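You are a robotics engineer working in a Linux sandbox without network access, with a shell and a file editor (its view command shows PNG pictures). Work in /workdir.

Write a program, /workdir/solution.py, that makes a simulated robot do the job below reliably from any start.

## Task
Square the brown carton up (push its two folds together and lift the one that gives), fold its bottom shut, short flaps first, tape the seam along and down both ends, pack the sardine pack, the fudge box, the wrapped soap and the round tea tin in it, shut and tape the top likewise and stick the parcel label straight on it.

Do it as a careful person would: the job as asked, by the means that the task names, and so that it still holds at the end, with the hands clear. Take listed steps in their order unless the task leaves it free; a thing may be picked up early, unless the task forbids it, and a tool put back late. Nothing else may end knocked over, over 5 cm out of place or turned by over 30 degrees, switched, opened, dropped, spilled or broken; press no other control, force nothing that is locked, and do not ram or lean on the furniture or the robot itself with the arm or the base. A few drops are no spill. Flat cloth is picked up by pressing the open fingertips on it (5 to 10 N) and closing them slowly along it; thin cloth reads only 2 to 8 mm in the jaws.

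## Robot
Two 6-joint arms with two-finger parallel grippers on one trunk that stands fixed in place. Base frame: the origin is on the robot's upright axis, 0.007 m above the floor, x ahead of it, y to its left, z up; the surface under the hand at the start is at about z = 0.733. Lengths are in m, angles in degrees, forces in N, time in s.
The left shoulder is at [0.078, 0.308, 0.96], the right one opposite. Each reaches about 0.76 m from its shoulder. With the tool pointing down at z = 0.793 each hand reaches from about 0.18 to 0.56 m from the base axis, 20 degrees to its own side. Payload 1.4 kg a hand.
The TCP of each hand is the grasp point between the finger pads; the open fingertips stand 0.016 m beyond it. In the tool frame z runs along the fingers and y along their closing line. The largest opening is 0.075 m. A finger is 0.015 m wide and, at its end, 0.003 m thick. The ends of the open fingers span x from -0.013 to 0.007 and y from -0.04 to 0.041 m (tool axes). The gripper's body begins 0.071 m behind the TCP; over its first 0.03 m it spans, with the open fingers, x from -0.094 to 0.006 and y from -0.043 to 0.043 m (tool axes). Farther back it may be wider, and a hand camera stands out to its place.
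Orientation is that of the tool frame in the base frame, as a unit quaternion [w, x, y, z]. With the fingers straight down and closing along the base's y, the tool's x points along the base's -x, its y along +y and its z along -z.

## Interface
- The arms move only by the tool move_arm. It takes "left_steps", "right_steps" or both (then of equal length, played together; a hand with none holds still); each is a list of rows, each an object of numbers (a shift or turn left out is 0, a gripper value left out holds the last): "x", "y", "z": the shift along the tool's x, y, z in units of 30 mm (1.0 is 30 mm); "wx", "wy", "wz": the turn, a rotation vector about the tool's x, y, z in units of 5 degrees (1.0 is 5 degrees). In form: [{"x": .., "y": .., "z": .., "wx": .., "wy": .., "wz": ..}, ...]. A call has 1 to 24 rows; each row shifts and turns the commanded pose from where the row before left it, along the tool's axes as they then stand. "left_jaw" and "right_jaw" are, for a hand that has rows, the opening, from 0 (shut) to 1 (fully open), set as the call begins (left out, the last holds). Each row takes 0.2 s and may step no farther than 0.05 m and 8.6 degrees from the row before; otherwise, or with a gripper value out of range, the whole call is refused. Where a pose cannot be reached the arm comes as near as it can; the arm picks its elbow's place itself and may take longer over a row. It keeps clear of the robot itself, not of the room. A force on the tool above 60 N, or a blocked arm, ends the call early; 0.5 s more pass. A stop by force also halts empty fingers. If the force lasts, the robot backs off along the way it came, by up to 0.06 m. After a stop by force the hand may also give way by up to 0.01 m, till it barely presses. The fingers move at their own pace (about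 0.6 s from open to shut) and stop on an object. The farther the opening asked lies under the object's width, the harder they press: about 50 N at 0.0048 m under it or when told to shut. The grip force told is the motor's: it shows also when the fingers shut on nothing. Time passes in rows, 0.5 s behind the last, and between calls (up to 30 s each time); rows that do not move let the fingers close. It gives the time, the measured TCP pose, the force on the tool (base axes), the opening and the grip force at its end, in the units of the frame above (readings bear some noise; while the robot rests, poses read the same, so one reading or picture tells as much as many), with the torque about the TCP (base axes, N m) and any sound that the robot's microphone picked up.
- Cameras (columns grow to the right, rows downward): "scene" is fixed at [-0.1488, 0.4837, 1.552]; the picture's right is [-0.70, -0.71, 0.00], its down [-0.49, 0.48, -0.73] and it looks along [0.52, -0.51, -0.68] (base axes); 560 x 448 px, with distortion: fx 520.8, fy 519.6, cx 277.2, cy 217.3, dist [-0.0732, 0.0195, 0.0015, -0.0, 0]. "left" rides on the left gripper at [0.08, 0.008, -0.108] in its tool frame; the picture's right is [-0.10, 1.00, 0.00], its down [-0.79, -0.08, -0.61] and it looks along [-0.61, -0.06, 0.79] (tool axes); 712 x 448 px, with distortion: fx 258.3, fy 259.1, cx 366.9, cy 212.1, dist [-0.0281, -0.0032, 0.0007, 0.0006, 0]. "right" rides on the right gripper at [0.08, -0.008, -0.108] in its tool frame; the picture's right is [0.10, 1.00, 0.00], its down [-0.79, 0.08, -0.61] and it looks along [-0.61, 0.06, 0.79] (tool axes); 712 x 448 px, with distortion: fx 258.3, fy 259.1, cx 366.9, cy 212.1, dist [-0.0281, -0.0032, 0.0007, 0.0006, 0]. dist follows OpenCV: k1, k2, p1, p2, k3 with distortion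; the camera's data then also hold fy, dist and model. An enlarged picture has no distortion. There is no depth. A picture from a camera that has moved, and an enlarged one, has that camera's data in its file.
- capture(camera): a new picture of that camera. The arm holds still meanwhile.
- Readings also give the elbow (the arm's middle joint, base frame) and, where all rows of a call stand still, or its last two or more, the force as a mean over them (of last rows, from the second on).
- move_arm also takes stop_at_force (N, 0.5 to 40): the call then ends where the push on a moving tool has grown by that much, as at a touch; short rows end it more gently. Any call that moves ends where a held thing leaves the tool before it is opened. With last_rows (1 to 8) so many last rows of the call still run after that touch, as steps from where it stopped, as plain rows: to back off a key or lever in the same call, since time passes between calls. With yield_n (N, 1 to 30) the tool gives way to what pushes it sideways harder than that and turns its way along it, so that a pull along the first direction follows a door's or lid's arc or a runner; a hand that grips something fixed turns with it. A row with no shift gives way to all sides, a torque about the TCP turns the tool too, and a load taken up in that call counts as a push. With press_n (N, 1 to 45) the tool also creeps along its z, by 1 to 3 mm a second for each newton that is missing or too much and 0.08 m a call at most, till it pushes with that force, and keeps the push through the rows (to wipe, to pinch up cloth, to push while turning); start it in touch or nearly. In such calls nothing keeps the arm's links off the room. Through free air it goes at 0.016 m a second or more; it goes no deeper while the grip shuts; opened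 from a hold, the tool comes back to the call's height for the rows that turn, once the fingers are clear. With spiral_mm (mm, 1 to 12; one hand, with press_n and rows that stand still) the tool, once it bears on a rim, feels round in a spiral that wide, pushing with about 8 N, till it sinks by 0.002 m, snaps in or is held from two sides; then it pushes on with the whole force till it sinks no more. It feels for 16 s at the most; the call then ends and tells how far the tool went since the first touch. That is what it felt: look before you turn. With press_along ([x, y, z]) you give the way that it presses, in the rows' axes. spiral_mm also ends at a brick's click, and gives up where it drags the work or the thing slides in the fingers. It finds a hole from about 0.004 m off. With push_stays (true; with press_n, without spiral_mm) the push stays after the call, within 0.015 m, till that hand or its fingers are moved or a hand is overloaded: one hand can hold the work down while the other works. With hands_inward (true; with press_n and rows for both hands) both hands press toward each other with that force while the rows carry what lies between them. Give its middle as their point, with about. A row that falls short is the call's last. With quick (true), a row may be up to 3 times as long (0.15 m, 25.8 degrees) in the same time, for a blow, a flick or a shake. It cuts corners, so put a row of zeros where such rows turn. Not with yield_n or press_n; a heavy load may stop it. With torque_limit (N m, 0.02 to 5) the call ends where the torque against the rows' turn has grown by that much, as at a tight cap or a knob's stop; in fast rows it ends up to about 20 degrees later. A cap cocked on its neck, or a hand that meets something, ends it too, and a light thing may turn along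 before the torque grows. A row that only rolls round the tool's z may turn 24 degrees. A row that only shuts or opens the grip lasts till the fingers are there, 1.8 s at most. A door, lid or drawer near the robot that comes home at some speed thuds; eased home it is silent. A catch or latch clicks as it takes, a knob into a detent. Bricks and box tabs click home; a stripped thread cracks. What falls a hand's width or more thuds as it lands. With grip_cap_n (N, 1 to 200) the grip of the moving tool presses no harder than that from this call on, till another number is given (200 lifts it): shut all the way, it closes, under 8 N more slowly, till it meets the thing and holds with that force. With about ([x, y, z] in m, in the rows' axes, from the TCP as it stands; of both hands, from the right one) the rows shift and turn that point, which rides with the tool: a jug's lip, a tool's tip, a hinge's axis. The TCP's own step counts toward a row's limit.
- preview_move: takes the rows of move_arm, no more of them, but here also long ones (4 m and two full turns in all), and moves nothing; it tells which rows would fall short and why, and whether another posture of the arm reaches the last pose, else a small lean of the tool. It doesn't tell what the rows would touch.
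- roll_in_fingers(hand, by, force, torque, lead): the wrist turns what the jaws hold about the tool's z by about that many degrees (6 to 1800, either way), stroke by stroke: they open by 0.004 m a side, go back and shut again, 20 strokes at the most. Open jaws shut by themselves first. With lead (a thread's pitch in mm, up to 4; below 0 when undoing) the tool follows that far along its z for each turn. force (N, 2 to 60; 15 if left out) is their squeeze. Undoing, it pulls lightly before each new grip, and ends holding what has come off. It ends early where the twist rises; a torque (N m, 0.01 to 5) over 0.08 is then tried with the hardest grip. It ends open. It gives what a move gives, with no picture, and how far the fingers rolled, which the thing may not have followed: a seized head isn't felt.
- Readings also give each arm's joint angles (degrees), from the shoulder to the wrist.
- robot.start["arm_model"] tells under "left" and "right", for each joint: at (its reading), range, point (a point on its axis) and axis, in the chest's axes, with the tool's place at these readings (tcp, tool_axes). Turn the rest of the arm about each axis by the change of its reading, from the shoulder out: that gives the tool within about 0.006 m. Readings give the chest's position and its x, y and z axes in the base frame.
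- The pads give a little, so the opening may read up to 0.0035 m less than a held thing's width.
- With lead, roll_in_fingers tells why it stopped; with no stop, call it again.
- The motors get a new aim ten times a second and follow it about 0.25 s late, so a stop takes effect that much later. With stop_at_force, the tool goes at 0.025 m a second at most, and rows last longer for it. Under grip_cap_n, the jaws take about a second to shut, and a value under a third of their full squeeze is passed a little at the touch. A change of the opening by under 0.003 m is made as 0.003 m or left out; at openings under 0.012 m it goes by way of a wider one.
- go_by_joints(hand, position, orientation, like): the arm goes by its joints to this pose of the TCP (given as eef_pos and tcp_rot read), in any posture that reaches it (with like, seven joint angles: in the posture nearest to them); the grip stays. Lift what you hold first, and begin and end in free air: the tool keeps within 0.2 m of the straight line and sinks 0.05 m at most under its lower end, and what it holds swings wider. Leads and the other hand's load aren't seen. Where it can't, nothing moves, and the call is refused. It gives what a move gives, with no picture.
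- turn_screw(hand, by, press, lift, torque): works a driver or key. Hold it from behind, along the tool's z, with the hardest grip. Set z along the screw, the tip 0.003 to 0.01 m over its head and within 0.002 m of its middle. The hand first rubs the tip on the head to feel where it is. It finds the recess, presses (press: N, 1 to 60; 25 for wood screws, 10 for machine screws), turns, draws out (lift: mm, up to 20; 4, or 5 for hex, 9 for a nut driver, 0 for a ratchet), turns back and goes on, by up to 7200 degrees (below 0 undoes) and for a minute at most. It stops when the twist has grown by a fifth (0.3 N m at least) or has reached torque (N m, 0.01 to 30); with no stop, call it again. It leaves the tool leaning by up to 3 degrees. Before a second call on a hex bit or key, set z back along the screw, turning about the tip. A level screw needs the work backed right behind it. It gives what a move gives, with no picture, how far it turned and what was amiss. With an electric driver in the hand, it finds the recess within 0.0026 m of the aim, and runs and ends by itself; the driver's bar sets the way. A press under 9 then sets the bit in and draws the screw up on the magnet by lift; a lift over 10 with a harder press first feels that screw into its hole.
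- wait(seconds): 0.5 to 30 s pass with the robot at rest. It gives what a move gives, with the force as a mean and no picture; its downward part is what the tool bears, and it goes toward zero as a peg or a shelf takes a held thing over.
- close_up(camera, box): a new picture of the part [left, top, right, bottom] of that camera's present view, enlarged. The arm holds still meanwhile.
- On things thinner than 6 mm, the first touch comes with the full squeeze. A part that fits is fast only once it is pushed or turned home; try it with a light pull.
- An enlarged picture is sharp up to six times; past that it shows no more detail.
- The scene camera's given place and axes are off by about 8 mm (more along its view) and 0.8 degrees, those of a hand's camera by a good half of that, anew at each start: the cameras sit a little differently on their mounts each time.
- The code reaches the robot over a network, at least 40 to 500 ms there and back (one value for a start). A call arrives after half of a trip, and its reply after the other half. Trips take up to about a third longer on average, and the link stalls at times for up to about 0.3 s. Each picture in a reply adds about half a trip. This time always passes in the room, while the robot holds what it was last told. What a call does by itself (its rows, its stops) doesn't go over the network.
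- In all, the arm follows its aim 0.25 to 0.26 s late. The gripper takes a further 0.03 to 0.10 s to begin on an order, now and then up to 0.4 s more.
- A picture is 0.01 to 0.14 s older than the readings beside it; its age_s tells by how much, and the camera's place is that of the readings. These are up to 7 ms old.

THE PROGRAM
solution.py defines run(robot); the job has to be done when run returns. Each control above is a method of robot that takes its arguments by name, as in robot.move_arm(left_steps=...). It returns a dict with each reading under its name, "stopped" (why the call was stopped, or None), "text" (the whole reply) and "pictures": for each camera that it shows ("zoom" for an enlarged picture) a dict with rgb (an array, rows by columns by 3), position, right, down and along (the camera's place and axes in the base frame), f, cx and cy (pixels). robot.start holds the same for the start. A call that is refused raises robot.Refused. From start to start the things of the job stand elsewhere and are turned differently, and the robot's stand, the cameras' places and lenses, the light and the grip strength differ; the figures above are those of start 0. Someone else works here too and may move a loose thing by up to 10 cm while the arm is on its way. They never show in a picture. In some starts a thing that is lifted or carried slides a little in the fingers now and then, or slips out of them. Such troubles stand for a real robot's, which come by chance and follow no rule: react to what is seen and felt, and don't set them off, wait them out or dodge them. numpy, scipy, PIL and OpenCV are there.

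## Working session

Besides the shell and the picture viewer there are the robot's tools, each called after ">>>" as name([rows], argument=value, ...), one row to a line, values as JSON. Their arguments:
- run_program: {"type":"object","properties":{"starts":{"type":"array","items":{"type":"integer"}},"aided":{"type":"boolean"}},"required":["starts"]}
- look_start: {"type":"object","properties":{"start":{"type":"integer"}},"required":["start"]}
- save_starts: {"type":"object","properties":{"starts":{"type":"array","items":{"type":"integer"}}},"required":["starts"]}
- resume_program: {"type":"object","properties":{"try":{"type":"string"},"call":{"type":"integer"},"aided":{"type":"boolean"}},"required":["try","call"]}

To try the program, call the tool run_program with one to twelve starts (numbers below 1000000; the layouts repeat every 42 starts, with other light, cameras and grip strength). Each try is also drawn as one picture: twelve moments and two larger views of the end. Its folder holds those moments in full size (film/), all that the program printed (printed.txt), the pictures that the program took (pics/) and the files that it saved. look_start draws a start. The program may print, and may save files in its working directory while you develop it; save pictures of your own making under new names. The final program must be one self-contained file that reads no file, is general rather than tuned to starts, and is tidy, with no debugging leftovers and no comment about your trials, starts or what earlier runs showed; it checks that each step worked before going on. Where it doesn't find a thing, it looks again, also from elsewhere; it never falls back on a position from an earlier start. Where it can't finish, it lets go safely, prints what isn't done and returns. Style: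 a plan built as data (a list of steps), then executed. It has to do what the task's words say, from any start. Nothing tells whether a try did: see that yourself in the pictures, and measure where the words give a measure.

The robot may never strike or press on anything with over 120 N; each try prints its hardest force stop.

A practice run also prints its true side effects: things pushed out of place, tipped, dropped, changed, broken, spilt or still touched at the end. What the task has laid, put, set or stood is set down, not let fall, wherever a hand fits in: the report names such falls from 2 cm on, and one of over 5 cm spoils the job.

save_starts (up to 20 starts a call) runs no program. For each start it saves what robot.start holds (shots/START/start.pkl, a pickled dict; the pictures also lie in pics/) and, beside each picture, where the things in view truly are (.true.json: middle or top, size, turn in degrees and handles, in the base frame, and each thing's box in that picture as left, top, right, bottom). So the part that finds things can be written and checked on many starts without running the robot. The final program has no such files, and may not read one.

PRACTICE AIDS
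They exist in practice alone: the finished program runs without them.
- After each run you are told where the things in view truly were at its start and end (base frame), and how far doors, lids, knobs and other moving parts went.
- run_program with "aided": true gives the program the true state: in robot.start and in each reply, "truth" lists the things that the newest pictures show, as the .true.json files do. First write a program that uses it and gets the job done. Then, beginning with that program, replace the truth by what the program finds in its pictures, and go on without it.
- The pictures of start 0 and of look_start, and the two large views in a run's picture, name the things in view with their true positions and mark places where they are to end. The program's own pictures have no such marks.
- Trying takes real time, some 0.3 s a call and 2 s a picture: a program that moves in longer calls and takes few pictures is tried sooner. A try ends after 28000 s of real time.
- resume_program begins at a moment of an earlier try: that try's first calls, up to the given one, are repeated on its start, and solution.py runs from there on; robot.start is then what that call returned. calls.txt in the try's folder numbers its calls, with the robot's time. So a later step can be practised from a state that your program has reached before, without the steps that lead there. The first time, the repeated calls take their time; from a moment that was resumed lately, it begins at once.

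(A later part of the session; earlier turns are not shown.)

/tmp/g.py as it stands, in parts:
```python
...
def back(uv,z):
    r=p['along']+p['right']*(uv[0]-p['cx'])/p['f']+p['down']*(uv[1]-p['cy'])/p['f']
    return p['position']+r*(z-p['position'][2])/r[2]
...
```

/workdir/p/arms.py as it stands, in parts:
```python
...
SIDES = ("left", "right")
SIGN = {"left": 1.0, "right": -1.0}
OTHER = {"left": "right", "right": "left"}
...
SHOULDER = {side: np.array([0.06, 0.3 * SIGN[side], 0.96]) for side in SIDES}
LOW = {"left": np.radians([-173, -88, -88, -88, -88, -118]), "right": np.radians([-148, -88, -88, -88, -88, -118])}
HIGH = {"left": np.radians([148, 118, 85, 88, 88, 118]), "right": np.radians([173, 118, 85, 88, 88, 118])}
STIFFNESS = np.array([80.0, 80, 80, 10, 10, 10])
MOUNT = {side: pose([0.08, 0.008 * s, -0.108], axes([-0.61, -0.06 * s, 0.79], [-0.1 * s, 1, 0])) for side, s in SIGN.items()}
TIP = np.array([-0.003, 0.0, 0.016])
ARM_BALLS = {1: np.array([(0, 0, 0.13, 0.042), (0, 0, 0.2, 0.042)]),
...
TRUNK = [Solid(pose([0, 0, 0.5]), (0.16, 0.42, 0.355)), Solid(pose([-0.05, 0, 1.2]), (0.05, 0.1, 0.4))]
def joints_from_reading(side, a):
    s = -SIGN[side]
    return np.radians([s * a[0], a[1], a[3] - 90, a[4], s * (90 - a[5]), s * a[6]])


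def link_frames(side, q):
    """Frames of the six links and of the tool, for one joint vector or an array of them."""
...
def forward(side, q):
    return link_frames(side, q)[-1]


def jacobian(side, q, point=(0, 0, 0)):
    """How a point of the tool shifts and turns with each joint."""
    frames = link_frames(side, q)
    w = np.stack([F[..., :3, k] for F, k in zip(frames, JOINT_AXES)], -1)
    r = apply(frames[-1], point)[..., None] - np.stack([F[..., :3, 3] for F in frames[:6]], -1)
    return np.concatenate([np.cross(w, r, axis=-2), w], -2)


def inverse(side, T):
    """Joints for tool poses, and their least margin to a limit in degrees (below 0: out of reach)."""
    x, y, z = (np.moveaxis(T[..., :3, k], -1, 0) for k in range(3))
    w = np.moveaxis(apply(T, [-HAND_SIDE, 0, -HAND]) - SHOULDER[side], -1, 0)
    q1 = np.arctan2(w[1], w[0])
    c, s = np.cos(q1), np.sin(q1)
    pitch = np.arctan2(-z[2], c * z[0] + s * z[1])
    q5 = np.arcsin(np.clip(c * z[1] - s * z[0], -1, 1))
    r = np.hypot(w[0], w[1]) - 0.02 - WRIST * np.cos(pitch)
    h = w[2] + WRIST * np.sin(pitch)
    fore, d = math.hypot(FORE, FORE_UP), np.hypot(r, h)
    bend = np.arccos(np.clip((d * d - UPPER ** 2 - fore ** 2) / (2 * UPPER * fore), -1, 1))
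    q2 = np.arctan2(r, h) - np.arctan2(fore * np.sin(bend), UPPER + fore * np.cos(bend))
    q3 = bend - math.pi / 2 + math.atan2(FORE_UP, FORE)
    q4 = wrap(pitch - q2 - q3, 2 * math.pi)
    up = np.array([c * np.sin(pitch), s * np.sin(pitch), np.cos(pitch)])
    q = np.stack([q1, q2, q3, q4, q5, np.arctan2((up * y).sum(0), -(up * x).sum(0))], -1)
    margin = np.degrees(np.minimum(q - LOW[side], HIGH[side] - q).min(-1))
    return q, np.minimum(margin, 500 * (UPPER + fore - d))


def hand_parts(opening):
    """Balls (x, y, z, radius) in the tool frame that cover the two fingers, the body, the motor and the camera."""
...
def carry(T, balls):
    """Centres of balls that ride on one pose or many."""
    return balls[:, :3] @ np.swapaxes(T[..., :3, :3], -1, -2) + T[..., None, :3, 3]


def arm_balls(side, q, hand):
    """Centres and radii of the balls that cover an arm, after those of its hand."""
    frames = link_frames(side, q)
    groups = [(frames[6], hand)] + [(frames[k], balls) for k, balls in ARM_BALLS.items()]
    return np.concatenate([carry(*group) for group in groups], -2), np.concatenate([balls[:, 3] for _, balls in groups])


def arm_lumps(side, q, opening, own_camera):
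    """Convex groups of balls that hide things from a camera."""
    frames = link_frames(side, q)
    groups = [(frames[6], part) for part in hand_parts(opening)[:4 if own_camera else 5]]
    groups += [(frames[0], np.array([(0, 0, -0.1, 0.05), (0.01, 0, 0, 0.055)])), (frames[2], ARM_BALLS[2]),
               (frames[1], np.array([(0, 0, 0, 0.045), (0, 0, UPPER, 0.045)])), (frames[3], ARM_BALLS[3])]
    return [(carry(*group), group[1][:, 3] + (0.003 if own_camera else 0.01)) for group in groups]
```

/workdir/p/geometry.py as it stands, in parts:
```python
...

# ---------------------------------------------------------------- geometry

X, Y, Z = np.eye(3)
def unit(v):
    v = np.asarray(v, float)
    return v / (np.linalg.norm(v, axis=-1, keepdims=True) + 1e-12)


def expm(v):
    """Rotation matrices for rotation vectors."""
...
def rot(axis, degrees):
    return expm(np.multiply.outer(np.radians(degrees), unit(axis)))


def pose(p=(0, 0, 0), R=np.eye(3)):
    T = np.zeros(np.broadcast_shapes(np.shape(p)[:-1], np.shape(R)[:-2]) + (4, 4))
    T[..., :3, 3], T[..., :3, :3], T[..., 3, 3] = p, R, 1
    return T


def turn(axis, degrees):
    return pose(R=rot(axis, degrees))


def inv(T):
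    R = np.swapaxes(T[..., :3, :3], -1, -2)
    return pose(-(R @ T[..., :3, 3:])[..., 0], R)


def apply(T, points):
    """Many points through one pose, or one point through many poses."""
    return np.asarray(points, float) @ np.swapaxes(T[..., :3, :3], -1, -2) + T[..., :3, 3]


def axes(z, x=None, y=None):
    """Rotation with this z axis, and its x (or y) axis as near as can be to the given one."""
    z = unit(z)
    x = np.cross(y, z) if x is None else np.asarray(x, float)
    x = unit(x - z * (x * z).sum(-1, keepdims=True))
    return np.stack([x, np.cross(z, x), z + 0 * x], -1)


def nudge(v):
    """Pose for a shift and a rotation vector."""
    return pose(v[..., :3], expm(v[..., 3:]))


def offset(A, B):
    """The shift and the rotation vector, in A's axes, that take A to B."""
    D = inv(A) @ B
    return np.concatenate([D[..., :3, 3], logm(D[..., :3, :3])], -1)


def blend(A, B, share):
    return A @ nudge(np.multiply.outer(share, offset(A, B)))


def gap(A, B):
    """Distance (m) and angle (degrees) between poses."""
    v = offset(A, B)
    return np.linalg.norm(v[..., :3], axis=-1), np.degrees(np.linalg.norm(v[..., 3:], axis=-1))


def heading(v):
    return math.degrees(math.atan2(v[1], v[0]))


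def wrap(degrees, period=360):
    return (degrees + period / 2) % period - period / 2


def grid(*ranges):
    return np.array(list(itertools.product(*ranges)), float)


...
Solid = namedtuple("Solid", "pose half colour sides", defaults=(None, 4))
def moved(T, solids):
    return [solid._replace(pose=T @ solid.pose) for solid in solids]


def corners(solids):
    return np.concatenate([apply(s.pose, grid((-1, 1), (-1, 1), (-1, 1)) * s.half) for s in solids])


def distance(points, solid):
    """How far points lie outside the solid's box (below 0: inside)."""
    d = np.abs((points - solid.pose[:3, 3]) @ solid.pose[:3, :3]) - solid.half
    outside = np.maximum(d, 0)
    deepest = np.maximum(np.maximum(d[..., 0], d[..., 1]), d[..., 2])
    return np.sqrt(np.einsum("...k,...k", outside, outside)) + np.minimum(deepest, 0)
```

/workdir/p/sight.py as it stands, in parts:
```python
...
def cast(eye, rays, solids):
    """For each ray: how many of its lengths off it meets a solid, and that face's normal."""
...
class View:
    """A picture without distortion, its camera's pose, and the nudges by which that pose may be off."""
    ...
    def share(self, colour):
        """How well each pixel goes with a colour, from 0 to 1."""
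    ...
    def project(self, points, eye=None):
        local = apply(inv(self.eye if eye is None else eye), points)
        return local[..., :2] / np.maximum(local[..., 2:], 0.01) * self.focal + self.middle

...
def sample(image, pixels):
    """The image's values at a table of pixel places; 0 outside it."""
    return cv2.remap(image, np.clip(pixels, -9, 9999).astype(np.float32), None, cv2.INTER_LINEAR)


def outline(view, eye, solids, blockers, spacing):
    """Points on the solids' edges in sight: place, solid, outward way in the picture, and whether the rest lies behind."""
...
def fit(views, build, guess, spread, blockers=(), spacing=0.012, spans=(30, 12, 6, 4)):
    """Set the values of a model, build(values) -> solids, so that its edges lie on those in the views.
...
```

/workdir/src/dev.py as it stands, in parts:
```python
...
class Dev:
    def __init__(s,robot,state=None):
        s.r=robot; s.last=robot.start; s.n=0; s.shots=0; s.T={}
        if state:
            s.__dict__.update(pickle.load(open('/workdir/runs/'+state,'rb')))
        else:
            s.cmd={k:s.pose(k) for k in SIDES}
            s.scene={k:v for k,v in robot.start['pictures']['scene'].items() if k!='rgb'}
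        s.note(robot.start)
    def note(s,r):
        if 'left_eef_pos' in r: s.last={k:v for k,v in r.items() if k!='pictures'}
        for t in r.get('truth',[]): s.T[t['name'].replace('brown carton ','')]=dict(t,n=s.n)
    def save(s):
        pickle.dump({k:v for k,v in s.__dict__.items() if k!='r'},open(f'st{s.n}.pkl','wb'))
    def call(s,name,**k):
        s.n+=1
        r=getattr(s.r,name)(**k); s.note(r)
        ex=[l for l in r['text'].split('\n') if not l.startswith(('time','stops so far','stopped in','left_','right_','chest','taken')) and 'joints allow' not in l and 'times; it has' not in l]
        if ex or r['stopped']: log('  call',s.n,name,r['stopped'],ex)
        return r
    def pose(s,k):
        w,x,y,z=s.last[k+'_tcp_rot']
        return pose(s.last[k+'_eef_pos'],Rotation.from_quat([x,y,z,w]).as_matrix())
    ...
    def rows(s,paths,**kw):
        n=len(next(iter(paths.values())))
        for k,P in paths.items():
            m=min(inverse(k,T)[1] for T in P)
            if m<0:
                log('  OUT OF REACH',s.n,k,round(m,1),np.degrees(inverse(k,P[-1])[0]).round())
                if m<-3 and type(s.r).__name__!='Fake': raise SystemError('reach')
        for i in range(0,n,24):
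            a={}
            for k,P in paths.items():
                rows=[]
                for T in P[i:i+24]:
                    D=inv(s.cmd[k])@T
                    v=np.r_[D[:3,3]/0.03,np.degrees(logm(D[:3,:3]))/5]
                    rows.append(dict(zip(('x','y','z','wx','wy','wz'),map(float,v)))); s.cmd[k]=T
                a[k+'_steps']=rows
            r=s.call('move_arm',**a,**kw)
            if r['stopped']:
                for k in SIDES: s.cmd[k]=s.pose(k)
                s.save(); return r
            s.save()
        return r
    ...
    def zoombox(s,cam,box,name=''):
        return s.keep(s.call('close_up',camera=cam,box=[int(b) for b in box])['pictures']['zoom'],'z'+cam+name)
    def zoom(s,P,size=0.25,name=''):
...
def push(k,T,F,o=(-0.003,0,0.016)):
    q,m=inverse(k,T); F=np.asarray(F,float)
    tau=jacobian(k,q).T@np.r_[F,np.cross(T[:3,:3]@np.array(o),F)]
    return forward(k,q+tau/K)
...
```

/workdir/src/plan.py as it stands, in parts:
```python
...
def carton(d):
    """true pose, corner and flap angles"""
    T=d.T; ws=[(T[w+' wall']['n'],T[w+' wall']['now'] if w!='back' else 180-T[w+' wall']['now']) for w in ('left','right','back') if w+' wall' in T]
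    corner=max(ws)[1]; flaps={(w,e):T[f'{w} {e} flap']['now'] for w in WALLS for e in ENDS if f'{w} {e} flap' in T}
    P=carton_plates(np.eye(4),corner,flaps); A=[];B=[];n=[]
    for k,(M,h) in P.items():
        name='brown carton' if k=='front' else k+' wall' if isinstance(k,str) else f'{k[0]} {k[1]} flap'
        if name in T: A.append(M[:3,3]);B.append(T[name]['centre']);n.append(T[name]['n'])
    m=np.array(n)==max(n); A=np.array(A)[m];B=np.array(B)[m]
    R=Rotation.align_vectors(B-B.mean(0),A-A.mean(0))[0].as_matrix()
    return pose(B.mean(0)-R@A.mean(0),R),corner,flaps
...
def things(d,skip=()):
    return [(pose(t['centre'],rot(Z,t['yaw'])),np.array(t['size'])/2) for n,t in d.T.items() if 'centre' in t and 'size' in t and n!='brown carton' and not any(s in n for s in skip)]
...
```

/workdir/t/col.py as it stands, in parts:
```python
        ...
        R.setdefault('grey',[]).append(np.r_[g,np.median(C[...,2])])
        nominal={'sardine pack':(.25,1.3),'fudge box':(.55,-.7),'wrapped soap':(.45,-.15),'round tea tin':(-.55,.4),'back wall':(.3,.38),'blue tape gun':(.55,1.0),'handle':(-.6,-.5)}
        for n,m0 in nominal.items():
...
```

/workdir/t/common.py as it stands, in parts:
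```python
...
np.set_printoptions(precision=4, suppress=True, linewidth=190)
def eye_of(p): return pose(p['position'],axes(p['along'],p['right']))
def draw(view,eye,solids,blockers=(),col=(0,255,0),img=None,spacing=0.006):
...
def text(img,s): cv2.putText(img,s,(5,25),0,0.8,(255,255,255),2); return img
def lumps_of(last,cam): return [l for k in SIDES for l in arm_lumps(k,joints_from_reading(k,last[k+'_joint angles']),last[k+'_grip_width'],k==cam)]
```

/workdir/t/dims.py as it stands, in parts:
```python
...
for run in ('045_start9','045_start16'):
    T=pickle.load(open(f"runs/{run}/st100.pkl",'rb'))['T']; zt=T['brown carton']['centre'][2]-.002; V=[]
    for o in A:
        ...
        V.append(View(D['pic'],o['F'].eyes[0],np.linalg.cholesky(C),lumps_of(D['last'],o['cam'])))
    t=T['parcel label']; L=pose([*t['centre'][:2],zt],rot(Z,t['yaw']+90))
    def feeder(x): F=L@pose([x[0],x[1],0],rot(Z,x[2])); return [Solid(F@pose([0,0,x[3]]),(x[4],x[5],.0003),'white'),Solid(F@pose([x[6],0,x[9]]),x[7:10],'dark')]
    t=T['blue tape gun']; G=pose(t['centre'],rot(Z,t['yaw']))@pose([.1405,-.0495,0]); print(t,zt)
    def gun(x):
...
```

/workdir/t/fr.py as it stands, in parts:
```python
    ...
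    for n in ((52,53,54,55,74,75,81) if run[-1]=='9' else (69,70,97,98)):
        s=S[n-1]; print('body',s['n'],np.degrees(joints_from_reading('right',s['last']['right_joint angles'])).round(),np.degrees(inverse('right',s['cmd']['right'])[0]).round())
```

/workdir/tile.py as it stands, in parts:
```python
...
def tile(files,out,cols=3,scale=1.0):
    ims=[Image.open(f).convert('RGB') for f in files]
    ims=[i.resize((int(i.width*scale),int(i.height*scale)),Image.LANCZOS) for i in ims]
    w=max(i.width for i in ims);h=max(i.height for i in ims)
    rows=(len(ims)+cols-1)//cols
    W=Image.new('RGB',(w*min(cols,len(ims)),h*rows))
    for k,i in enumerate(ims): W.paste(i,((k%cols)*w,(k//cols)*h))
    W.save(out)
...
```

```bash
cd /workdir && python3 - <<'E'
import re
s=open('p/geometry.py').read()
s=s.replace("# ---------------------------------------------------------------- geometry\n","from trace_dev import log, mm, peek  #D\n\n# ---------------------------------------------------------------- geometry\n")
open('p/geometry.py','w').write(s)
s=open('p/arms.py').read()
s=s.replace('''    groups = [(frames[6], part) for part in hand_parts(opening)[:4 if own_camera else 5]]
''','''    parts = hand_parts(opening)
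    parts[:3] = [part * [1, 1, 1, 0] + np.c_[0 * r, 0.3 * r * np.sign(part[:, 1]), 0 * r, 1.3 * r] for part in parts[:3] for r in [part[:, 3]]]
    groups = [(frames[6], part) for part in parts[:4 if own_camera else 5]]
''')
s=s.replace("STIFFNESS = np.array([80.0, 80, 80, 10, 10, 10])\n","STIFFNESS = np.array([80.0, 80, 80, 10, 10, 10])\nFRICTION = np.radians([0.35, 1.2, 1.1, 1.7, 1.9, 1.6])\n")
open('p/arms.py','w').write(s)
s=open('p/sight.py').read()
s+='''

def likely_places(views, solids, area, yaws, count):
    """The shifts and turns on the table that best cover the solids' colours; area is (x0, x1, y0, y1)."""
    cell, chance = 0.01, np.random.default_rng(0)
    solids = [solid for solid in solids if solid.colour]
    sizes = np.array([np.prod(np.sort(solid.half)[1:]) ** 0.5 for solid in solids])
    probes = []
    for solid in (solids[n] for n in chance.choice(len(solids), 60, p=sizes / sizes.sum())):
        probes.append((apply(solid.pose, chance.uniform(-0.85, 0.85, 3) * solid.half), solid.colour, 1.0))
        ray = probes[-1][0] + np.outer(np.arange(0, 0.6, 0.004), rot(Z, chance.uniform(0, 360)) @ X)
        probes.append((ray[np.argmax(np.min([distance(ray, s) for s in solids], 0) > 0.025)], solid.colour, -0.7))
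    rim = int(np.abs([p[:2] for p, _, _ in probes]).max() * 1.42 / cell) + 2
    xs, ys = (np.arange(low - rim * cell, high + rim * cell, cell) for low, high in (area[:2], area[2:]))
    layers, scores = {}, np.zeros((len(yaws), len(xs) - 2 * rim, len(ys) - 2 * rim), np.float32)
    for point, colour, weight in probes:
        key = colour, round(point[2] / 0.02) * 0.02
        if key not in layers:
            cells = np.stack(np.broadcast_arrays(xs[:, None], ys, key[1]), -1)
            seen = [(sample(v.clear, pixels), sample(v.share(colour), pixels)) for v in views for pixels in [v.project(cells)]]
            layers[key] = sum(clear * share for clear, share in seen) / (0.5 + sum(clear for clear, _ in seen))
        for score, (i, j) in zip(scores, np.round((rot(Z, yaws) @ point)[:, :2] / cell).astype(int) + rim):
            score += weight * layers[key][i:i + score.shape[0], j:j + score.shape[1]]
    places = []
    for _ in range(count):
        k, i, j = np.unravel_index(scores.argmax(), scores.shape)
        places.append(pose([xs[i + rim], ys[j + rim], 0], rot(Z, yaws[k])))
        scores[np.abs(wrap(yaws - yaws[k])) < 25, max(0, i - 4):i + 5, max(0, j - 4):j + 5] = -99
    return places


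def coverage(views, eyes, solids, blockers):
    """How well the solids' faces in sight show their colours, from 0 to 1."""
    total, count = 0.0, 1.0
    for solid in solids:
        points = apply(solid.pose, grid(*[(-0.6, 0, 0.6) if h > 0.004 else [0] for h in solid.half]) * solid.half)
        others = [s for s in solids if s is not solid] + list(blockers)
        for view, eye in zip(views, eyes) if solid.colour else ():
            pixels, rays = view.project(points, eye)[None], points - eye[:3, 3]
            seen = sample(view.clear, pixels)[0] * (cast(eye[:3, 3], rays, others)[0] >= cast(eye[:3, 3], rays, [solid])[0])
            total, count = total + seen @ sample(view.share(solid.colour), pixels)[0], count + seen.sum()
    return total / count
'''
open('p/sight.py','w').write(s)
E
cat > p/trace_dev.py <<'E'
"""development-only tracing (lines that use it end in #D and are stripped by build.py)"""
import numpy as np
np.set_printoptions(precision=3, suppress=True, linewidth=200)
hooks={}
def _f(a):
    if isinstance(a,(float,np.floating)): return '%.3g'%a
    if isinstance(a,np.ndarray): return '['+' '.join('%.3g'%round(float(v),3) for v in a.ravel())+']'
    if isinstance(a,(list,tuple)): return '('+' '.join(_f(v) for v in a)+')'
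    if isinstance(a,dict): return ' '.join(f'{k}:{_f(v)}' for k,v in a.items())
    return str(a)
def log(*a):
    s=' '.join(_f(v) for v in a)
    if 'log' in hooks: hooks['log'](s)
    else: print(s)
def mm(v): return (np.asarray(v,float)*1000).round()
def peek(what,*a,**k):
    if what in hooks: return hooks[what](*a,**k)
E
cat > p/models.py <<'E'
from sight import *

# ---------------------------------------------------------------- the things' shapes

# A thing's form is the list of values that its shape takes besides its pose.
Thing = namedtuple("Thing", "pose form", defaults=((),))

# The carton's frame rides on its front wall: origin in the middle of the squared carton, x along the seam,
# z towards its top. Its form is the corner's angle and those of its eight flaps, inward from straight.
LENGTH, WIDTH, HEIGHT, FLAP, CARD = 0.244, 0.174, 0.101, 0.085, 0.004
WALLS = ("left", "back", "right", "front")
SHORT, LONG = WALLS[::2], WALLS[1::2]
ENDS = {"top": 1, "bottom": -1}
HINGES = ["corner"] + [(wall, end) for end in ENDS for wall in WALLS]

# Colour, usual half sizes and number of sides.
GOODS = {"sardine pack": ("yellow", (0.052, 0.028, 0.0135), 4), "fudge box": ("purple", (0.05, 0.024, 0.018), 4),
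         "wrapped soap": ("pink", (0.0385, 0.0245, 0.014), 4), "tea tin": ("green", (0.0255, 0.0255, 0.0195), 24)}

# The tape gun's frame: origin in the roller, x away from the handle, y towards the roll.
ROLL, HANDLE, GUN_MIDDLE, ROLLER = np.array([-0.1073, 0.0578, 0.002]), np.array([-0.23, 0.031, 0]), np.array([-0.115, 0.045, 0]), 0.013

# The label's frame: x from its free end towards the feeder's back.
LABEL, FEEDER_HEIGHT = (0.057, 0.038, 0.0003), 0.0745


def carton_plates(carton):
    """Walls and flaps, each with x along the crease, y outward and z away from the middle or the crease."""
    B, form = carton
    turns = rot(Z, np.array([-form[0], 0, 180 - form[0], 180]))
    along, across = (LENGTH - CARD) * X / 2, (WIDTH - CARD) * turns[2, :, 0] / 2
    walls = B @ pose(np.array([along, across, -along, -across]) + across - (WIDTH - CARD) * Y / 2, turns) @ pose(CARD / 2 * Y)
    halves, rims = np.tile([WIDTH - CARD, LENGTH - CARD], 2) / 2, np.tile([HEIGHT / 2 - 0.0035, HEIGHT / 2], 2)
    plates = {wall: Solid(W, (half, CARD / 2, rim), "card") for wall, W, half, rim in zip(WALLS, walls, halves, rims)}
    for (end, s), angles in zip(ENDS.items(), np.reshape(form[1:], (2, 4))):
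        poses = walls @ np.diag([s, 1, s, 1]) @ pose(rims[:, None] * Z, rot(X, angles)) @ pose(FLAP / 2 * Z)
        plates.update({(wall, end): Solid(F, (half - 0.002, CARD / 2, FLAP / 2), "card") for wall, F, half in zip(WALLS, poses, halves)})
    return plates


def angle(carton, hinge):
    return carton.form[HINGES.index(hinge)]


def bent(carton, angles):
    """The carton with other angles at some hinges."""
    return carton._replace(form=np.array([angles.get(hinge, now) for hinge, now in zip(HINGES, carton.form)], float))


def shape(name, thing):
    """The solids that make up a thing."""
    if name == "carton":
        return list(carton_plates(thing).values())
    if name in GOODS:
        colour, half, sides = GOODS[name]
        return [Solid(thing.pose @ pose((thing.form[0] - 1) * half[2] * Z), np.multiply(half, thing.form[0]), colour, sides)]
    return moved(thing.pose, {
        "tape gun": [Solid(pose(ROLL), (0.053, 0.053, 0.024), "orange", 24), Solid(pose(ROLL), (0.0355, 0.0355, 0.026), "blue", 24),
                     Solid(pose(HANDLE), (0.0635, 0.011, 0.014), "blue"), Solid(pose([-0.022, 0.008, 0]), (0.035, 0.018, 0.027))],
        "feeder": [Solid(pose(), LABEL, "white"), Solid(pose([0.0305, 0, -0.038]), (0.053, 0.059, 0.0365), "dark")],
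        "label": [Solid(pose(), LABEL, "white")],
        "leaflet": [Solid(turn(Y, 29.5) @ pose(0.152 * Z), (0.001, 0.212, 0.152), "white"),
                    Solid(turn(Y, 29.5) @ pose([0.045, 0, 0.14]), (0.04, 0.19, 0.13))]}[name])


def stances(name, table):
    """The ways in which a thing may lie on the table, at the base frame's axis."""
    if name == "carton":
        return [Thing(pose((table + (WIDTH + CARD) / 2) * Z, rot(X, 90)), np.array([2.0] + [0] * 8))]
    if name in GOODS:
        half = GOODS[name][1]
        return [Thing(pose((table + half[k]) * Z, R), np.ones(1)) for k, R in ((2, np.eye(3)), (1, rot(X, 90)), (0, rot(Y, 90)))]
    return [Thing(pose((table + {"tape gun": 0.029, "feeder": FEEDER_HEIGHT, "leaflet": 0}[name]) * Z))]


Sighting = namedtuple("Sighting", "thing score spread fit")


def refit(name, views, thing, blockers=(), shift=0.015, twist=6.0, lift=0.001, tilt=0.2, form=None, **options):
    """Fit a thing to the views, starting from where it is thought to be."""
    def placed(v):
        return Thing(pose(thing.pose[:3, 3] + v[:3], expm(np.radians(v[3:6])) @ thing.pose[:3, :3]), v[6:])

    form = np.full(len(thing.form), 0.05) if form is None else form
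    spacing = {"carton": 0.012, "leaflet": 0.025}.get(name, 0.006)
    result = fit(views, lambda v: shape(name, placed(v)), np.r_[np.zeros(6), thing.form],
                 np.r_[shift, shift, lift, tilt, tilt, twist, form], blockers, spacing, **options)
    found = placed(result.values)
    score = result.match * min(1, result.count / 30) * min(1, coverage(views, result.eyes, shape(name, found), blockers) / 0.7)
    return Sighting(found, score, result.spread, result)


def search(name, views, ways, area, blockers=(), **options):
    """The best sighting of a thing anywhere in the area."""
    yaws = np.arange(0, 180, 15) if name in GOODS else np.arange(-60, 61, 8) if name == "leaflet" else np.arange(0, 360, 10)
    found = []
    for rank, way in enumerate(ways):
        for place in likely_places(views, shape(name, way), area, yaws, 2 if rank else 4):
            seen = refit(name, views, way._replace(pose=place @ way.pose), blockers, **{"twist": 10, **options})
            found.append((seen.score - 0.08 * (rank > 0), seen))
    return max(found, key=lambda f: f[0])[1]
E
cat > p/rig.py <<'E'
from models import *

# ---------------------------------------------------------------- driving the robot

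CAMERAS = SIDES + ("scene",)
OPEN = 0.075

# The trim holds, for each arm, the offsets of its joints and of its camera, and then that of the scene camera.
TRIM_SPREAD = np.r_[np.tile([0.012] * 3 + [0.03] * 3 + [0.005] * 3 + [0.009] * 3, 2), 0.008, 0.008, 0.014, [0.014] * 3]
TRIM_AT = {"left": 0, "right": 12, "scene": 24}

# What a hand carries: balls that cover it, its weight and where that acts, and the point that it works with.
Load = namedtuple("Load", "balls weight middle point", defaults=(np.zeros((0, 4)), 0.0, TIP, TIP))
Shot = namedtuple("Shot", "camera picture joints openings")


class Failed(Exception):
    """Something did not go as it should; the step may be tried again."""


def trimmed_eye(shot, trim):
    at = TRIM_AT[shot.camera]
    if shot.camera == "scene":
        return pose(shot.picture["position"], axes(shot.picture["along"], shot.picture["right"])) @ nudge(trim[..., at:at + 6])
    return forward(shot.camera, shot.joints[shot.camera] + trim[..., at:at + 6]) @ MOUNT[shot.camera] @ nudge(trim[..., at + 6:at + 12])


def trim_effect(shot, trim):
    """How each value of the trim nudges the shot's camera."""
    return offset(trimmed_eye(shot, trim), trimmed_eye(shot, trim + 1e-4 * np.eye(30))).T / 1e-4


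class Rig:
    """The robot with true poses in and out: it makes up for joint offsets, friction and softness."""

    def __init__(self, robot):
        self.robot, self.reply, self.sounds = robot, robot.start, ""
        self.scene = robot.start["pictures"]["scene"]
        self.trim, self.trim_doubt = np.zeros(30), np.diag(TRIM_SPREAD ** 2)
        self.greys = {camera: [] for camera in CAMERAS}
        self.load = {side: Load() for side in SIDES}
        self.restart()

    def restart(self):
        """Take the measured poses as the commanded ones."""
        self.sent = {side: pose(self.reply[side + "_eef_pos"], Rotation.from_quat(np.roll(self.reply[side + "_tcp_rot"], -1)).as_matrix())
                     for side in SIDES}
        self.aim = {side: self.joints(side) for side in SIDES}
        self.drag, self.bias = ({side: np.zeros(6) for side in SIDES} for _ in range(2))
        self.push = {side: np.zeros(3) for side in SIDES}

    def call(self, control, **arguments):
        try:
            reply = getattr(self.robot, control)(**arguments)
        except self.robot.Refused as refusal:
            raise Failed(f"{control} was refused: {refusal}") from refusal
        peek("call", self, control, reply)  #D
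        if "left_eef_pos" in reply:
            self.reply = reply
        self.sounds += " ".join(line for line in reply["text"].split("\n") if "heard" in line)
        return reply

    def offsets(self, side):
        return self.trim[TRIM_AT[side]:][:6]

    def joints(self, side):
        return joints_from_reading(side, self.reply[side + "_joint angles"]) + self.offsets(side)

    def hand(self, side):
        return forward(side, self.joints(side))

    def point(self, side):
        """Where the fingertips, or the working point of what they hold, are."""
        return apply(self.hand(side), self.load[side].point)

    def lag(self, side):
        """From the working point to where it should be."""
        return apply(forward(side, self.aim[side]), self.load[side].point) - self.point(side)

    def opening(self, side):
        return self.reply[side + "_grip_width"]

    def give(self, side, q, force):
        """How far the joints yield under the hand's load and this push."""
        load = self.load[side]
        torque = np.einsum("...ij,...i", jacobian(side, q, load.point)[..., :3, :], force) + load.weight * jacobian(side, q, load.middle)[..., 2, :]
        return torque / STIFFNESS

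    def effort(self, side):
        """The force that the working point exerts, as the joints' yielding shows it."""
        q = self.joints(side)
        strain = inverse(side, self.sent[side])[0] + self.offsets(side) - q - self.give(side, q, np.zeros(3))
        return np.linalg.lstsq(jacobian(side, q, self.load[side].point)[:3].T / (STIFFNESS * FRICTION)[:, None], strain / FRICTION, rcond=None)[0]

    def play(self, paths, push=None, jaws=None, **options):
        """Take the arms through joint vectors, one a row, while their pushes change to the given ones."""
        commands = {}
        for side, path in paths.items():
            leads = []
            for step in np.diff([self.aim[side], *path], axis=0):
                self.drag[side] = self.drag[side] + (FRICTION * np.sign(step) - self.drag[side]) * (1 - np.exp(-np.abs(step) / FRICTION / 1.5))
                leads.append(self.drag[side] + self.bias[side] - self.offsets(side))
            forces = np.linspace(self.push[side], (push or {}).get(side, np.zeros(3)), len(path) + 1)[1:]
            least = np.maximum(LOW[side], np.radians([-180, -90, -74, -90, -86, -120]))
            wanted = np.clip(path + np.array(leads) + self.give(side, path, forces), least + 0.02, HIGH[side] - [0.02, 0.02, 0.02, 0.02, 0.05, 0.02])
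            commands[side] = np.vstack([inverse(side, self.sent[side])[0], wanted])
            self.aim[side], self.push[side] = path[-1], forces[-1]
        steps = [gap(P[:-1], P[1:]) for side, Q in commands.items() for P in [forward(side, Q)]]
        parts = np.max([np.maximum(far / 0.046, turned / 8) for far, turned in steps], 0).astype(int) + 1
        poses = {side: forward(side, np.concatenate([np.linspace(a, b, n + 1)[1:] for a, b, n in zip(Q, Q[1:], parts)]))
                 for side, Q in commands.items()}
        options.update({side + "_jaw": float(np.clip(width / OPEN, 0, 1)) for side, width in (jaws or {}).items()})
        for first in range(0, parts.sum(), 24):
            for side, P in poses.items():
                P = np.array([self.sent[side], *P[first:first + 24]])
                rows = offset(P[:-1], P[1:]) / np.repeat([0.03, math.radians(5)], 3)
                options[side + "_steps"] = [dict(zip(("x", "y", "z", "wx", "wy", "wz"), row)) for row in rows.tolist()]
                self.sent[side] = P[-1]
            reply = self.call("move_arm", **options)
            if reply["stopped"] or "out of reach" in reply["text"]:
                self.restart()
                raise Failed(reply["stopped"] or "a pose was out of reach")

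    def move(self, goals, speed=0.12, rest=0, **options):
        """Move hands in straight lines to a pose each, or through equally many."""
        ways = {side: np.array([forward(side, self.aim[side]), *np.reshape(goal, (-1, 4, 4))]) for side, goal in goals.items()}
        steps = [gap(P[:-1], P[1:]) for P in ways.values()]
        parts = np.max([np.maximum(far, turned / 250) / (0.2 * speed) for far, turned in steps], 0).astype(int) + 1
        paths = {}
        for side, P in ways.items():
            poses = np.concatenate([blend(A, B, np.linspace(0, 1, n + 1)[1:]) for A, B, n in zip(P, P[1:], parts)] + [P[-1:]] * rest)
            paths[side], margin = inverse(side, poses)
            if margin.min() < -8:
                raise Failed(f"the {side} arm cannot go that way")
        self.play(paths, **options)

    def creep(self, goals, within=0.003, tries=3, most=12.0, loose=None, **options):
        """Move, then make up for what the hands lack, but not along the loose ways or beyond a force. True if they got there."""
        for _ in range(tries):
            self.move(goals, **options)
            goals, worst = {side: forward(side, self.aim[side]) for side in goals}, 0
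            for side, goal in goals.items():
                ways = np.reshape((loose or {}).get(side, []), (-1, 3))
                goal = pose(-ways.T @ ways @ self.lag(side)) @ goal
                far, turned = gap(goal @ pose(self.load[side].point), self.hand(side) @ pose(self.load[side].point))
                worst = max(worst, far, 0.0012 * turned)
                strain = np.linalg.norm(self.effort(side) - self.push[side]) / most
                self.bias[side] = (self.bias[side] + np.clip(inverse(side, goal)[0] - self.joints(side), -0.15, 0.15)) / max(1, strain)
            if worst < within:
                return True
        return False

    def grip(self, side, width, **options):
        """Set the jaws and give the opening that they come to."""
        self.play({side: np.array([self.aim[side]] * 3)}, self.push, {side: width}, **options)
        return self.opening(side)

    def wait(self, seconds):
        self.call("wait", seconds=seconds)

    def snapshot(self, camera, picture):
        return Shot(camera, picture, {side: self.joints(side) - self.offsets(side) for side in SIDES}, {side: self.opening(side) for side in SIDES})

    def shoot(self, camera, around=None):
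        """A new picture; the scene camera's is enlarged to the points given."""
        if around is not None and camera == "scene":
            size = np.array(self.scene["rgb"].shape[1::-1])
            local = apply(inv(trimmed_eye(self.snapshot(camera, self.scene), self.trim)), around)
            pixels = local[:, :2] / local[:, 2:] * self.scene["f"] + [self.scene["cx"], self.scene["cy"]]
            half = size * np.clip((0.5 * np.ptp(pixels, axis=0) + 25) / size, 0.1, 0.5).max()
            middle = np.clip((pixels.min(0) + pixels.max(0)) / 2, half, size - half)
            box = np.r_[middle - half, middle + half].astype(int).tolist()
            return self.snapshot(camera, self.call("close_up", camera=camera, box=box)["pictures"]["zoom"])
        return self.snapshot(camera, self.call("capture", camera=camera)["pictures"][camera])

    def view(self, shot):
        effect, camera = trim_effect(shot, self.trim), shot.camera
        play = np.repeat([0.0004, 0.0004] if camera == "scene" else [0.0015, 0.005], 3)
        lumps = [lump for side in SIDES for lump in arm_lumps(side, shot.joints[side] + self.offsets(side), shot.openings[side], side == camera)]
        return View(shot.picture, trimmed_eye(shot, self.trim), np.linalg.cholesky(effect @ self.trim_doubt @ effect.T + np.diag(play ** 2)),
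                    lumps, np.median(self.greys[camera], 0) if self.greys[camera] else None)
E
cat > p/planner.py <<'E'
from rig import *

# ---------------------------------------------------------------- planning moves

# One moment of a move: a pose for each candidate, the jaws' opening, the solids to keep off,
# those that the fingertips may touch, balls that cover what is held, and the other arm's joints.
Stage = namedtuple("Stage", "poses opening solids touched held other", defaults=((), np.zeros((0, 4)), None))
Choice = namedtuple("Choice", "cost side poses index")


def tool_turns():
    """An even spread of tool orientations, from level to straight down."""
    n = np.arange(160) + 0.5
    z = 0.05 - 1.05 * n / len(n)
    ways = np.c_[np.sqrt(1 - z * z) * np.cos(2.39996 * n), np.sqrt(1 - z * z) * np.sin(2.39996 * n), z]
    return (axes(ways, X)[:, None] @ rot(Z, np.arange(0, 360, 20))).reshape(-1, 3, 3)


ANY_TURN = tool_turns()


def tip_at(point, R):
    """Tool poses that put the fingertips at the point."""
    return pose(point - R @ TIP, R)


def balls_round(solids, frame):
    """Balls that roughly cover solids, in the given frame."""
    balls = []
    for solid in moved(inv(frame), solids):
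        r = max(min(solid.half), 0.008)
        inside = np.maximum(np.array(solid.half) - r, 0) * (1 if solid.sides == 4 else 0.8)
        centres = grid(*[np.linspace(-h, h, int(2 * h / (r + 0.025)) + 2) if h > 0.005 else [0] for h in inside])
        balls.append(np.c_[apply(solid.pose, centres), np.full(len(centres), r)])
    return np.concatenate(balls)


def viewpoints(side, target, distances, elevations):
    """Tool poses whose camera sees the target just beyond the fingertips."""
    far, around, down, roll = grid(distances, range(0, 360, 15), elevations, range(0, 360, 20)).T
    looking = rot(Z, around) @ rot(Y, down + 90)
    return pose(target - far[:, None] * looking[:, :, 2], looking @ rot(Z, roll) @ rot(X, -18)) @ inv(MOUNT[side])


def cheapest(choices):
    return min(choices, key=lambda choice: choice[0])


class Planner(Rig):
    """Knows where the things are, and finds postures and ways that keep off them."""

    def __init__(self, robot):
        super().__init__(robot)
        self.table, self.things = 0.74, {}

    def solids(self, *but):
        return [solid for name, thing in self.things.items() if name not in but for solid in shape(name, thing)]

    def cramp(self, side, Q, stage, room=None):
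        """How much each joint vector lacks of its clearance: 0 for nothing, 1 at a touch."""
        hand = np.vstack(hand_parts(stage.opening) + [stage.held])
        centres, radii = arm_balls(side, Q, hand)
        behind = np.ones(len(radii))
        behind[:len(hand)] = np.r_[TIP[2] - hand[:len(hand) - len(stage.held), 2], np.full(len(stage.held), 0.009)]
        want = np.clip(0.3 * behind, 0.004, 0.022) if room is None else np.full(len(radii), room)
        firm = (behind > 0.01) | (room is not None)
        lack = ((1 - (centres[..., 2] - radii - self.table - 1.5 * (room or 0)) / want) * firm).max(-1)
        flat = centres.reshape(-1, len(radii), 3)
        middles = flat.mean(0)
        sweep = np.linalg.norm(flat - middles, axis=2).max(0) + radii + want
        for solids, counted in ((list(stage.solids) + TRUNK, True), (stage.touched, firm)):
            for solid in solids:
                near = np.flatnonzero((distance(middles, solid) < sweep) & counted)
                if len(near):
                    lack = np.maximum(lack, (1 - (distance(centres[..., near, :], solid) - radii[near]) / want[near]).max(-1))
        big = np.flatnonzero((radii > 0.0075) | (behind < 0.005))
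        own = big[big < len(hand)]
        upper = carry(link_frames(side, Q)[1], np.outer([0, 0.06, 0.12, 0.18], [0, 0, 1, 0]))
        pole = SHOULDER[side] + np.outer([-0.09, -0.04, 0.02], Z)
        for others, size in ((upper, 0.045), (pole, 0.062)):
            apart = np.linalg.norm(centres[..., own, None, :] - others[..., None, :, :], axis=-1).min(-1) - radii[own] - size
            lack = np.maximum(lack, 1.5 - apart.min(-1) / 0.03)
        if stage.other is not None:
            other = OTHER[side]
            others, sizes = arm_balls(other, stage.other, np.vstack(hand_parts(self.opening(other)) + [self.load[other].balls]))
            mine = centres[..., big, :]
            apart = np.sqrt(np.maximum((mine ** 2).sum(-1)[..., None] + (others ** 2).sum(-1) - 2 * mine @ others.T, 0))
            lack = np.maximum(lack, 1 - ((apart - sizes).min(-1) - radii[big]).min(-1) / 0.03)
        return np.maximum(lack, 0)

    def choose(self, side, stages, prefer=0.0, stay=0.01, many=300):
        """The candidate that is best within reach and clear of things at all stages."""
        poses = np.array(np.broadcast_arrays(*[np.reshape(stage.poses, (-1, 4, 4)) for stage in stages]))
        Q, margin = inverse(side, poses)
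        margin = np.minimum(margin, 84 - np.degrees(np.abs(Q[..., 4]))).min(0)
        cost = prefer + 2 * np.maximum(0, 1 - margin / 20) ** 2 + 10 * (margin < 2) + stay * ((Q[0] - self.aim[side]) ** 2).sum(-1)
        cost = cost + 10 * (np.abs(np.diff(Q, axis=0)) > 2).any((0, 2))
        order, best = np.argsort(cost), Choice(np.inf, side, None, 0)
        for first in range(0, min(len(order), 4 * many), many):
            batch = order[first:first + many]
            if cost[batch[0]] + 0.3 > best.cost:
                break
            lack = np.array([self.cramp(side, q[batch], stage) for q, stage in zip(Q, stages)])
            total = cost[batch] + 4 * lack.max(0) ** 2
            n = batch[total.argmin()]
            if total.min() < best.cost:  #D
                self.why = (side, round(total.min(), 2), "margin", round(margin[n]), "lack", lack[:, total.argmin()].round(1), "q", np.degrees(Q[0, n]).round())  #D
            best = cheapest([best, Choice(total.min(), side, poses[:, n], n)])
        return best

    def route(self, side, goal, stage):
        """Joint vectors, a row apart, along a smooth way to the goal that keeps off everything."""
        start, chance = self.aim[side], np.random.default_rng(int(10 * self.reply["time"]))

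        def ways(bows, count):
            u = (0.5 - 0.5 * np.cos(np.linspace(0, math.pi, count)))[:, None]
            return start + u * (goal - start) + np.hstack([9 * u * (1 - u) ** 3, 16 * (u - u * u) ** 2, 9 * u ** 3 * (1 - u)]) @ bows

        ends = self.cramp(side, np.array([start, goal]), stage, 0.03)
        places = forward(side, np.array([start, goal]))[:, :3, 3]

        def costs(bows):
            Q = ways(bows, 26)[:, 1:-1]
            away = np.linalg.norm(forward(side, Q)[..., None, :3, 3] - places, axis=-1)
            lack = np.maximum(self.cramp(side, Q, stage, 0.03) - (ends * np.clip(1.1 - away / 0.15, 0, 1)).max(-1), 0)
            low = np.minimum(np.maximum(LOW[side] + 0.1, [-3, -1.3, -1.2, -3, -1.3, -3]), np.minimum(start, goal))
            high = np.maximum(np.minimum(HIGH[side] - 0.1, [3, 3, 3, 3, 1.3, 3]), np.maximum(start, goal))
            beyond = np.maximum(0, np.maximum(low - Q, Q - high)).sum((1, 2))
            length = np.linalg.norm(np.diff(Q, axis=1) * [1, 1, 1, 0.5, 0.5, 0.3], axis=2).sum(1)
            return 5 * (lack ** 2).sum(1) + 20 * beyond, length, lack.max(1)

        raised = np.array([[0, -0.3, 0, 0.3, 0, 0], [0, 0, -0.3, 0.3, 0, 0], [0, -0.3, -0.1, 0, 0, 0], [0, -0.3, 0.15, 0, 0, 0]])
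        bows = np.concatenate([np.zeros((1, 3, 6))] + [raised[:, None] * np.array(shares)[:, None] * size for size in (0.4, 1, 1.8)
                                                       for shares in ((1, 0, 0), (0, 0, 1), (0.8, 0, 0.8))])
        for width in (0.3, 0.2, 0.4, 0.15, 0.3, 0.1, 0.15, 0.07, 0.05, 0.03):
            harm, length, worst = costs(bows)
            order = np.argsort(harm + length)
            best = bows[order[0]]
            if harm[order[0]] < 0.1:
                break
            noise = chance.normal(size=(50, 3, 6)) * width * chance.uniform(0.1, 1, (50, 3, 1))
            bows = np.concatenate([bows[order[:5]], bows[order[np.arange(50) % 5]] * chance.uniform(0.8, 1.1, (50, 1, 1)) + noise])
        if harm[order[0]] > 0.3:  #D
            log("   route", side, "harm", harm[order[0]], "worst", worst[order[0]], "ends", ends, "length", length[order[0]])  #D
        if worst[order[0]] > 0.9:
            raise Failed(f"the {side} arm has no free way")
        Q = ways(best, 100)
        far, turned = gap(forward(side, Q[:-1]), forward(side, Q[1:]))
        rows = np.r_[0, np.cumsum(np.max([far / 0.04, turned / 7, np.abs(np.diff(Q, axis=0)).max(1) / 0.17], 0))]
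        at = np.linspace(0, rows[-1], int(rows[-1]) + 2)[1:]
        return np.transpose([np.interp(np.r_[at[:-1], rows[-1] - min(0.3, 0.3 * rows[-1]), rows[-1]], rows, column) for column in Q.T])

    def go(self, side, goal, opening=None, but=()):
        """Take a hand through free air to a pose."""
        widest = max(self.opening(side), opening or 0)
        stage = Stage(goal, widest, self.solids(*but), (), self.load[side].balls, self.joints(OTHER[side]))
        self.bias[side] = np.zeros(6)
        self.play({side: self.route(side, inverse(side, goal)[0], stage)}, jaws=None if opening is None else {side: opening})

    def lookout(self, side, target, far=0.42, aside=0.3):
        """Take a hand out of the other's way, to where its camera sees the target."""
        poses = viewpoints(side, target, far * np.array([0.85, 1, 1.15, 1.3]), (35, 45, 55, 65, 75))
        eyes = (poses @ MOUNT[side])[:, :3, 3] - target
        prefer = (30 * (np.linalg.norm(eyes, axis=1) - far) ** 2 + 4 * (unit(eyes)[:, 2] - 0.75) ** 2
                  + 60 * np.maximum(0, aside - SIGN[side] * (poses[:, 1, 3] - target[1])) ** 2
                  + 200 * np.maximum(0, self.table + 0.24 - poses[:, 2, 3]) ** 2 + 200 * np.maximum(0, 0.15 - poses[:, 0, 3]) ** 2)
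        stage = Stage(poses, OPEN, self.solids(), other=self.joints(OTHER[side]))
        self.go(side, self.choose(side, [stage], prefer, 0.03).poses[0], OPEN)
E
cat > p/survey.py <<'E'
from planner import *

# ---------------------------------------------------------------- finding the things

BENCH = (0.12, 0.92, -0.95, 0.6)
NAMES = ("carton", "leaflet", "feeder", "tape gun", *GOODS)
SEEN = 0.3


class Surveyor(Planner):
    """Finds the things, and uses the flat carton to true up the arms and the cameras."""

    def __init__(self, robot):
        super().__init__(robot)
        self.home, self.free = {}, None

    def blockers(self, *but):
        return TRUNK[:1] + self.solids(*but)

    def look(self, cameras=CAMERAS, around=None):
        return [self.view(self.shoot(camera, around)) for camera in cameras]

    def calibration_poses(self, side, middle, count):
        """Postures that see the flat carton and between them tell most about the arm's trim."""
        poses = viewpoints(side, middle, (0.3, 0.38, 0.46), (40, 52, 64, 78))
        Q, margin = inverse(side, poses)
        Q = Q[(margin > 10) & (np.abs(Q[:, 4]) < 1.2) & (poses[:, 2, 3] > self.table + 0.16) & (poses[:, 0, 3] > 0.15)]
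        Q = Q[self.cramp(side, Q, Stage(None, OPEN, self.solids(), other=self.joints(OTHER[side])), 0.05) == 0]
        Q = Q[::len(Q) // 150 + 1]
        effects = np.array([trim_effect(Shot(side, None, {side: q}, None), self.trim) / np.repeat([0.002, 0.006], 3)[:, None] for q in Q])
        known, chosen = np.diag(TRIM_SPREAD ** -2), []
        for _ in range(count if len(Q) else 0):
            options = known + np.swapaxes(effects, 1, 2) @ effects
            n = np.argmax(np.linalg.slogdet(options)[1])
            known, effects[n] = options[n], 0
            chosen.append(Q[n])
        return chosen

    def solve_trim(self, shots):
        """Set the trim, the flat carton's pose and the table's height so that the shots agree. Gives the share that do."""
        carton, first_table = self.things["carton"], self.table
        for spans in ((45, 20, 12, 6, 4), (12, 6, 4)):
            solids, measures = shape("carton", carton), []
            for shot in shots:
                view = self.view(shot)
                view.doubt = np.linalg.cholesky(view.doubt @ view.doubt.T + np.diag(np.repeat([0.008, 0.02], 3) ** 2))
                result = fit([view], lambda _: solids, [0], [1], self.blockers("carton"), spans=spans)
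                peek("fit", "carton", [view], result.eyes, solids, result.match) if len(spans) == 3 else None  #D
                if result.match > 0.55 and result.count > 50:
                    firmness = result.grasp[0] + np.linalg.inv(view.doubt @ view.doubt.T)
                    measures.append((shot, inv(carton.pose) @ result.eyes[0], np.linalg.inv(firmness) + np.diag(np.repeat([0.001, 0.003], 3) ** 2)))
            if len(measures) < len(shots) / 2:
                return 0.0
            scales = [np.linalg.inv(np.linalg.cholesky(doubt)) for _, _, doubt in measures]

            def placed(v):
                return pose(carton.pose[:3, 3] + v[30:33], rot(Z, v[33]) @ carton.pose[:3, :3])

            def misses(v):
                rows = np.array([S @ offset(trimmed_eye(shot, v), placed(v) @ eye) for S, (shot, eye, _) in zip(scales, measures)])
                return np.r_[v[:30] / TRIM_SPREAD, (rows / (1 + (rows ** 2).sum(1, keepdims=True) / 12) ** 0.35).ravel()]

            solution = least_squares(misses, np.r_[self.trim, np.zeros(4)], x_scale=np.r_[TRIM_SPREAD, 0.01, 0.01, 0.01, 1], ftol=1e-3)
            self.trim, self.trim_doubt = solution.x[:30], np.linalg.inv(solution.jac[:, :30].T @ solution.jac[:, :30])
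            self.table += solution.x[32]
            self.things["carton"] = carton = carton._replace(pose=placed(solution.x))
        self.things["leaflet"] = Thing(pose((self.table - first_table) * Z) @ self.things["leaflet"].pose)
        log("trim", mm(self.trim), "table", mm(self.table), "chi", (solution.fun[30:].reshape(-1, 6) ** 2).sum(1).round(), len(shots))  #D
        return ((solution.fun[30:].reshape(-1, 6) ** 2).sum(1) < 12).sum() / len(shots)

    def overview(self, attempt):
        """Raise both hands, look over the bench, and give the three shots."""
        target = np.array([0.45, (-0.2, -0.35, -0.05)[attempt % 3], self.table])
        for side in SIDES:
            self.lookout(side, target, 0.55, 0.25 - 0.1 * (attempt % 2))
        shots = [self.shoot(camera) for camera in CAMERAS]
        for shot in shots:
            self.greys[shot.camera].append(View(shot.picture, pose(), None).grey)
        return shots

    def calibrate(self, attempt):
        self.trim, self.trim_doubt, self.things = np.zeros(30), np.diag(TRIM_SPREAD ** 2), {}
        shots = self.overview(attempt)
        views = [self.view(shot) for shot in shots]
        for name in NAMES[:2]:
            seen = search(name, views, stances(name, self.table), BENCH, self.blockers(), lift=0.008)
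            peek("seen", self, name, views, seen)  #D
            if seen.score < SEEN:
                raise Failed(f"the {name} is not in sight")
            self.things[name] = seen.thing
        level = stances("carton", self.table)[0]
        B = self.things["carton"].pose
        self.things["carton"] = level._replace(pose=pose(B[:3, 3] * [1, 1, 0], rot(Z, heading(B[:3, 0]))) @ level.pose)
        around = corners(shape("carton", self.things["carton"]))
        shots.append(self.shoot("scene", around))
        for side in SIDES:
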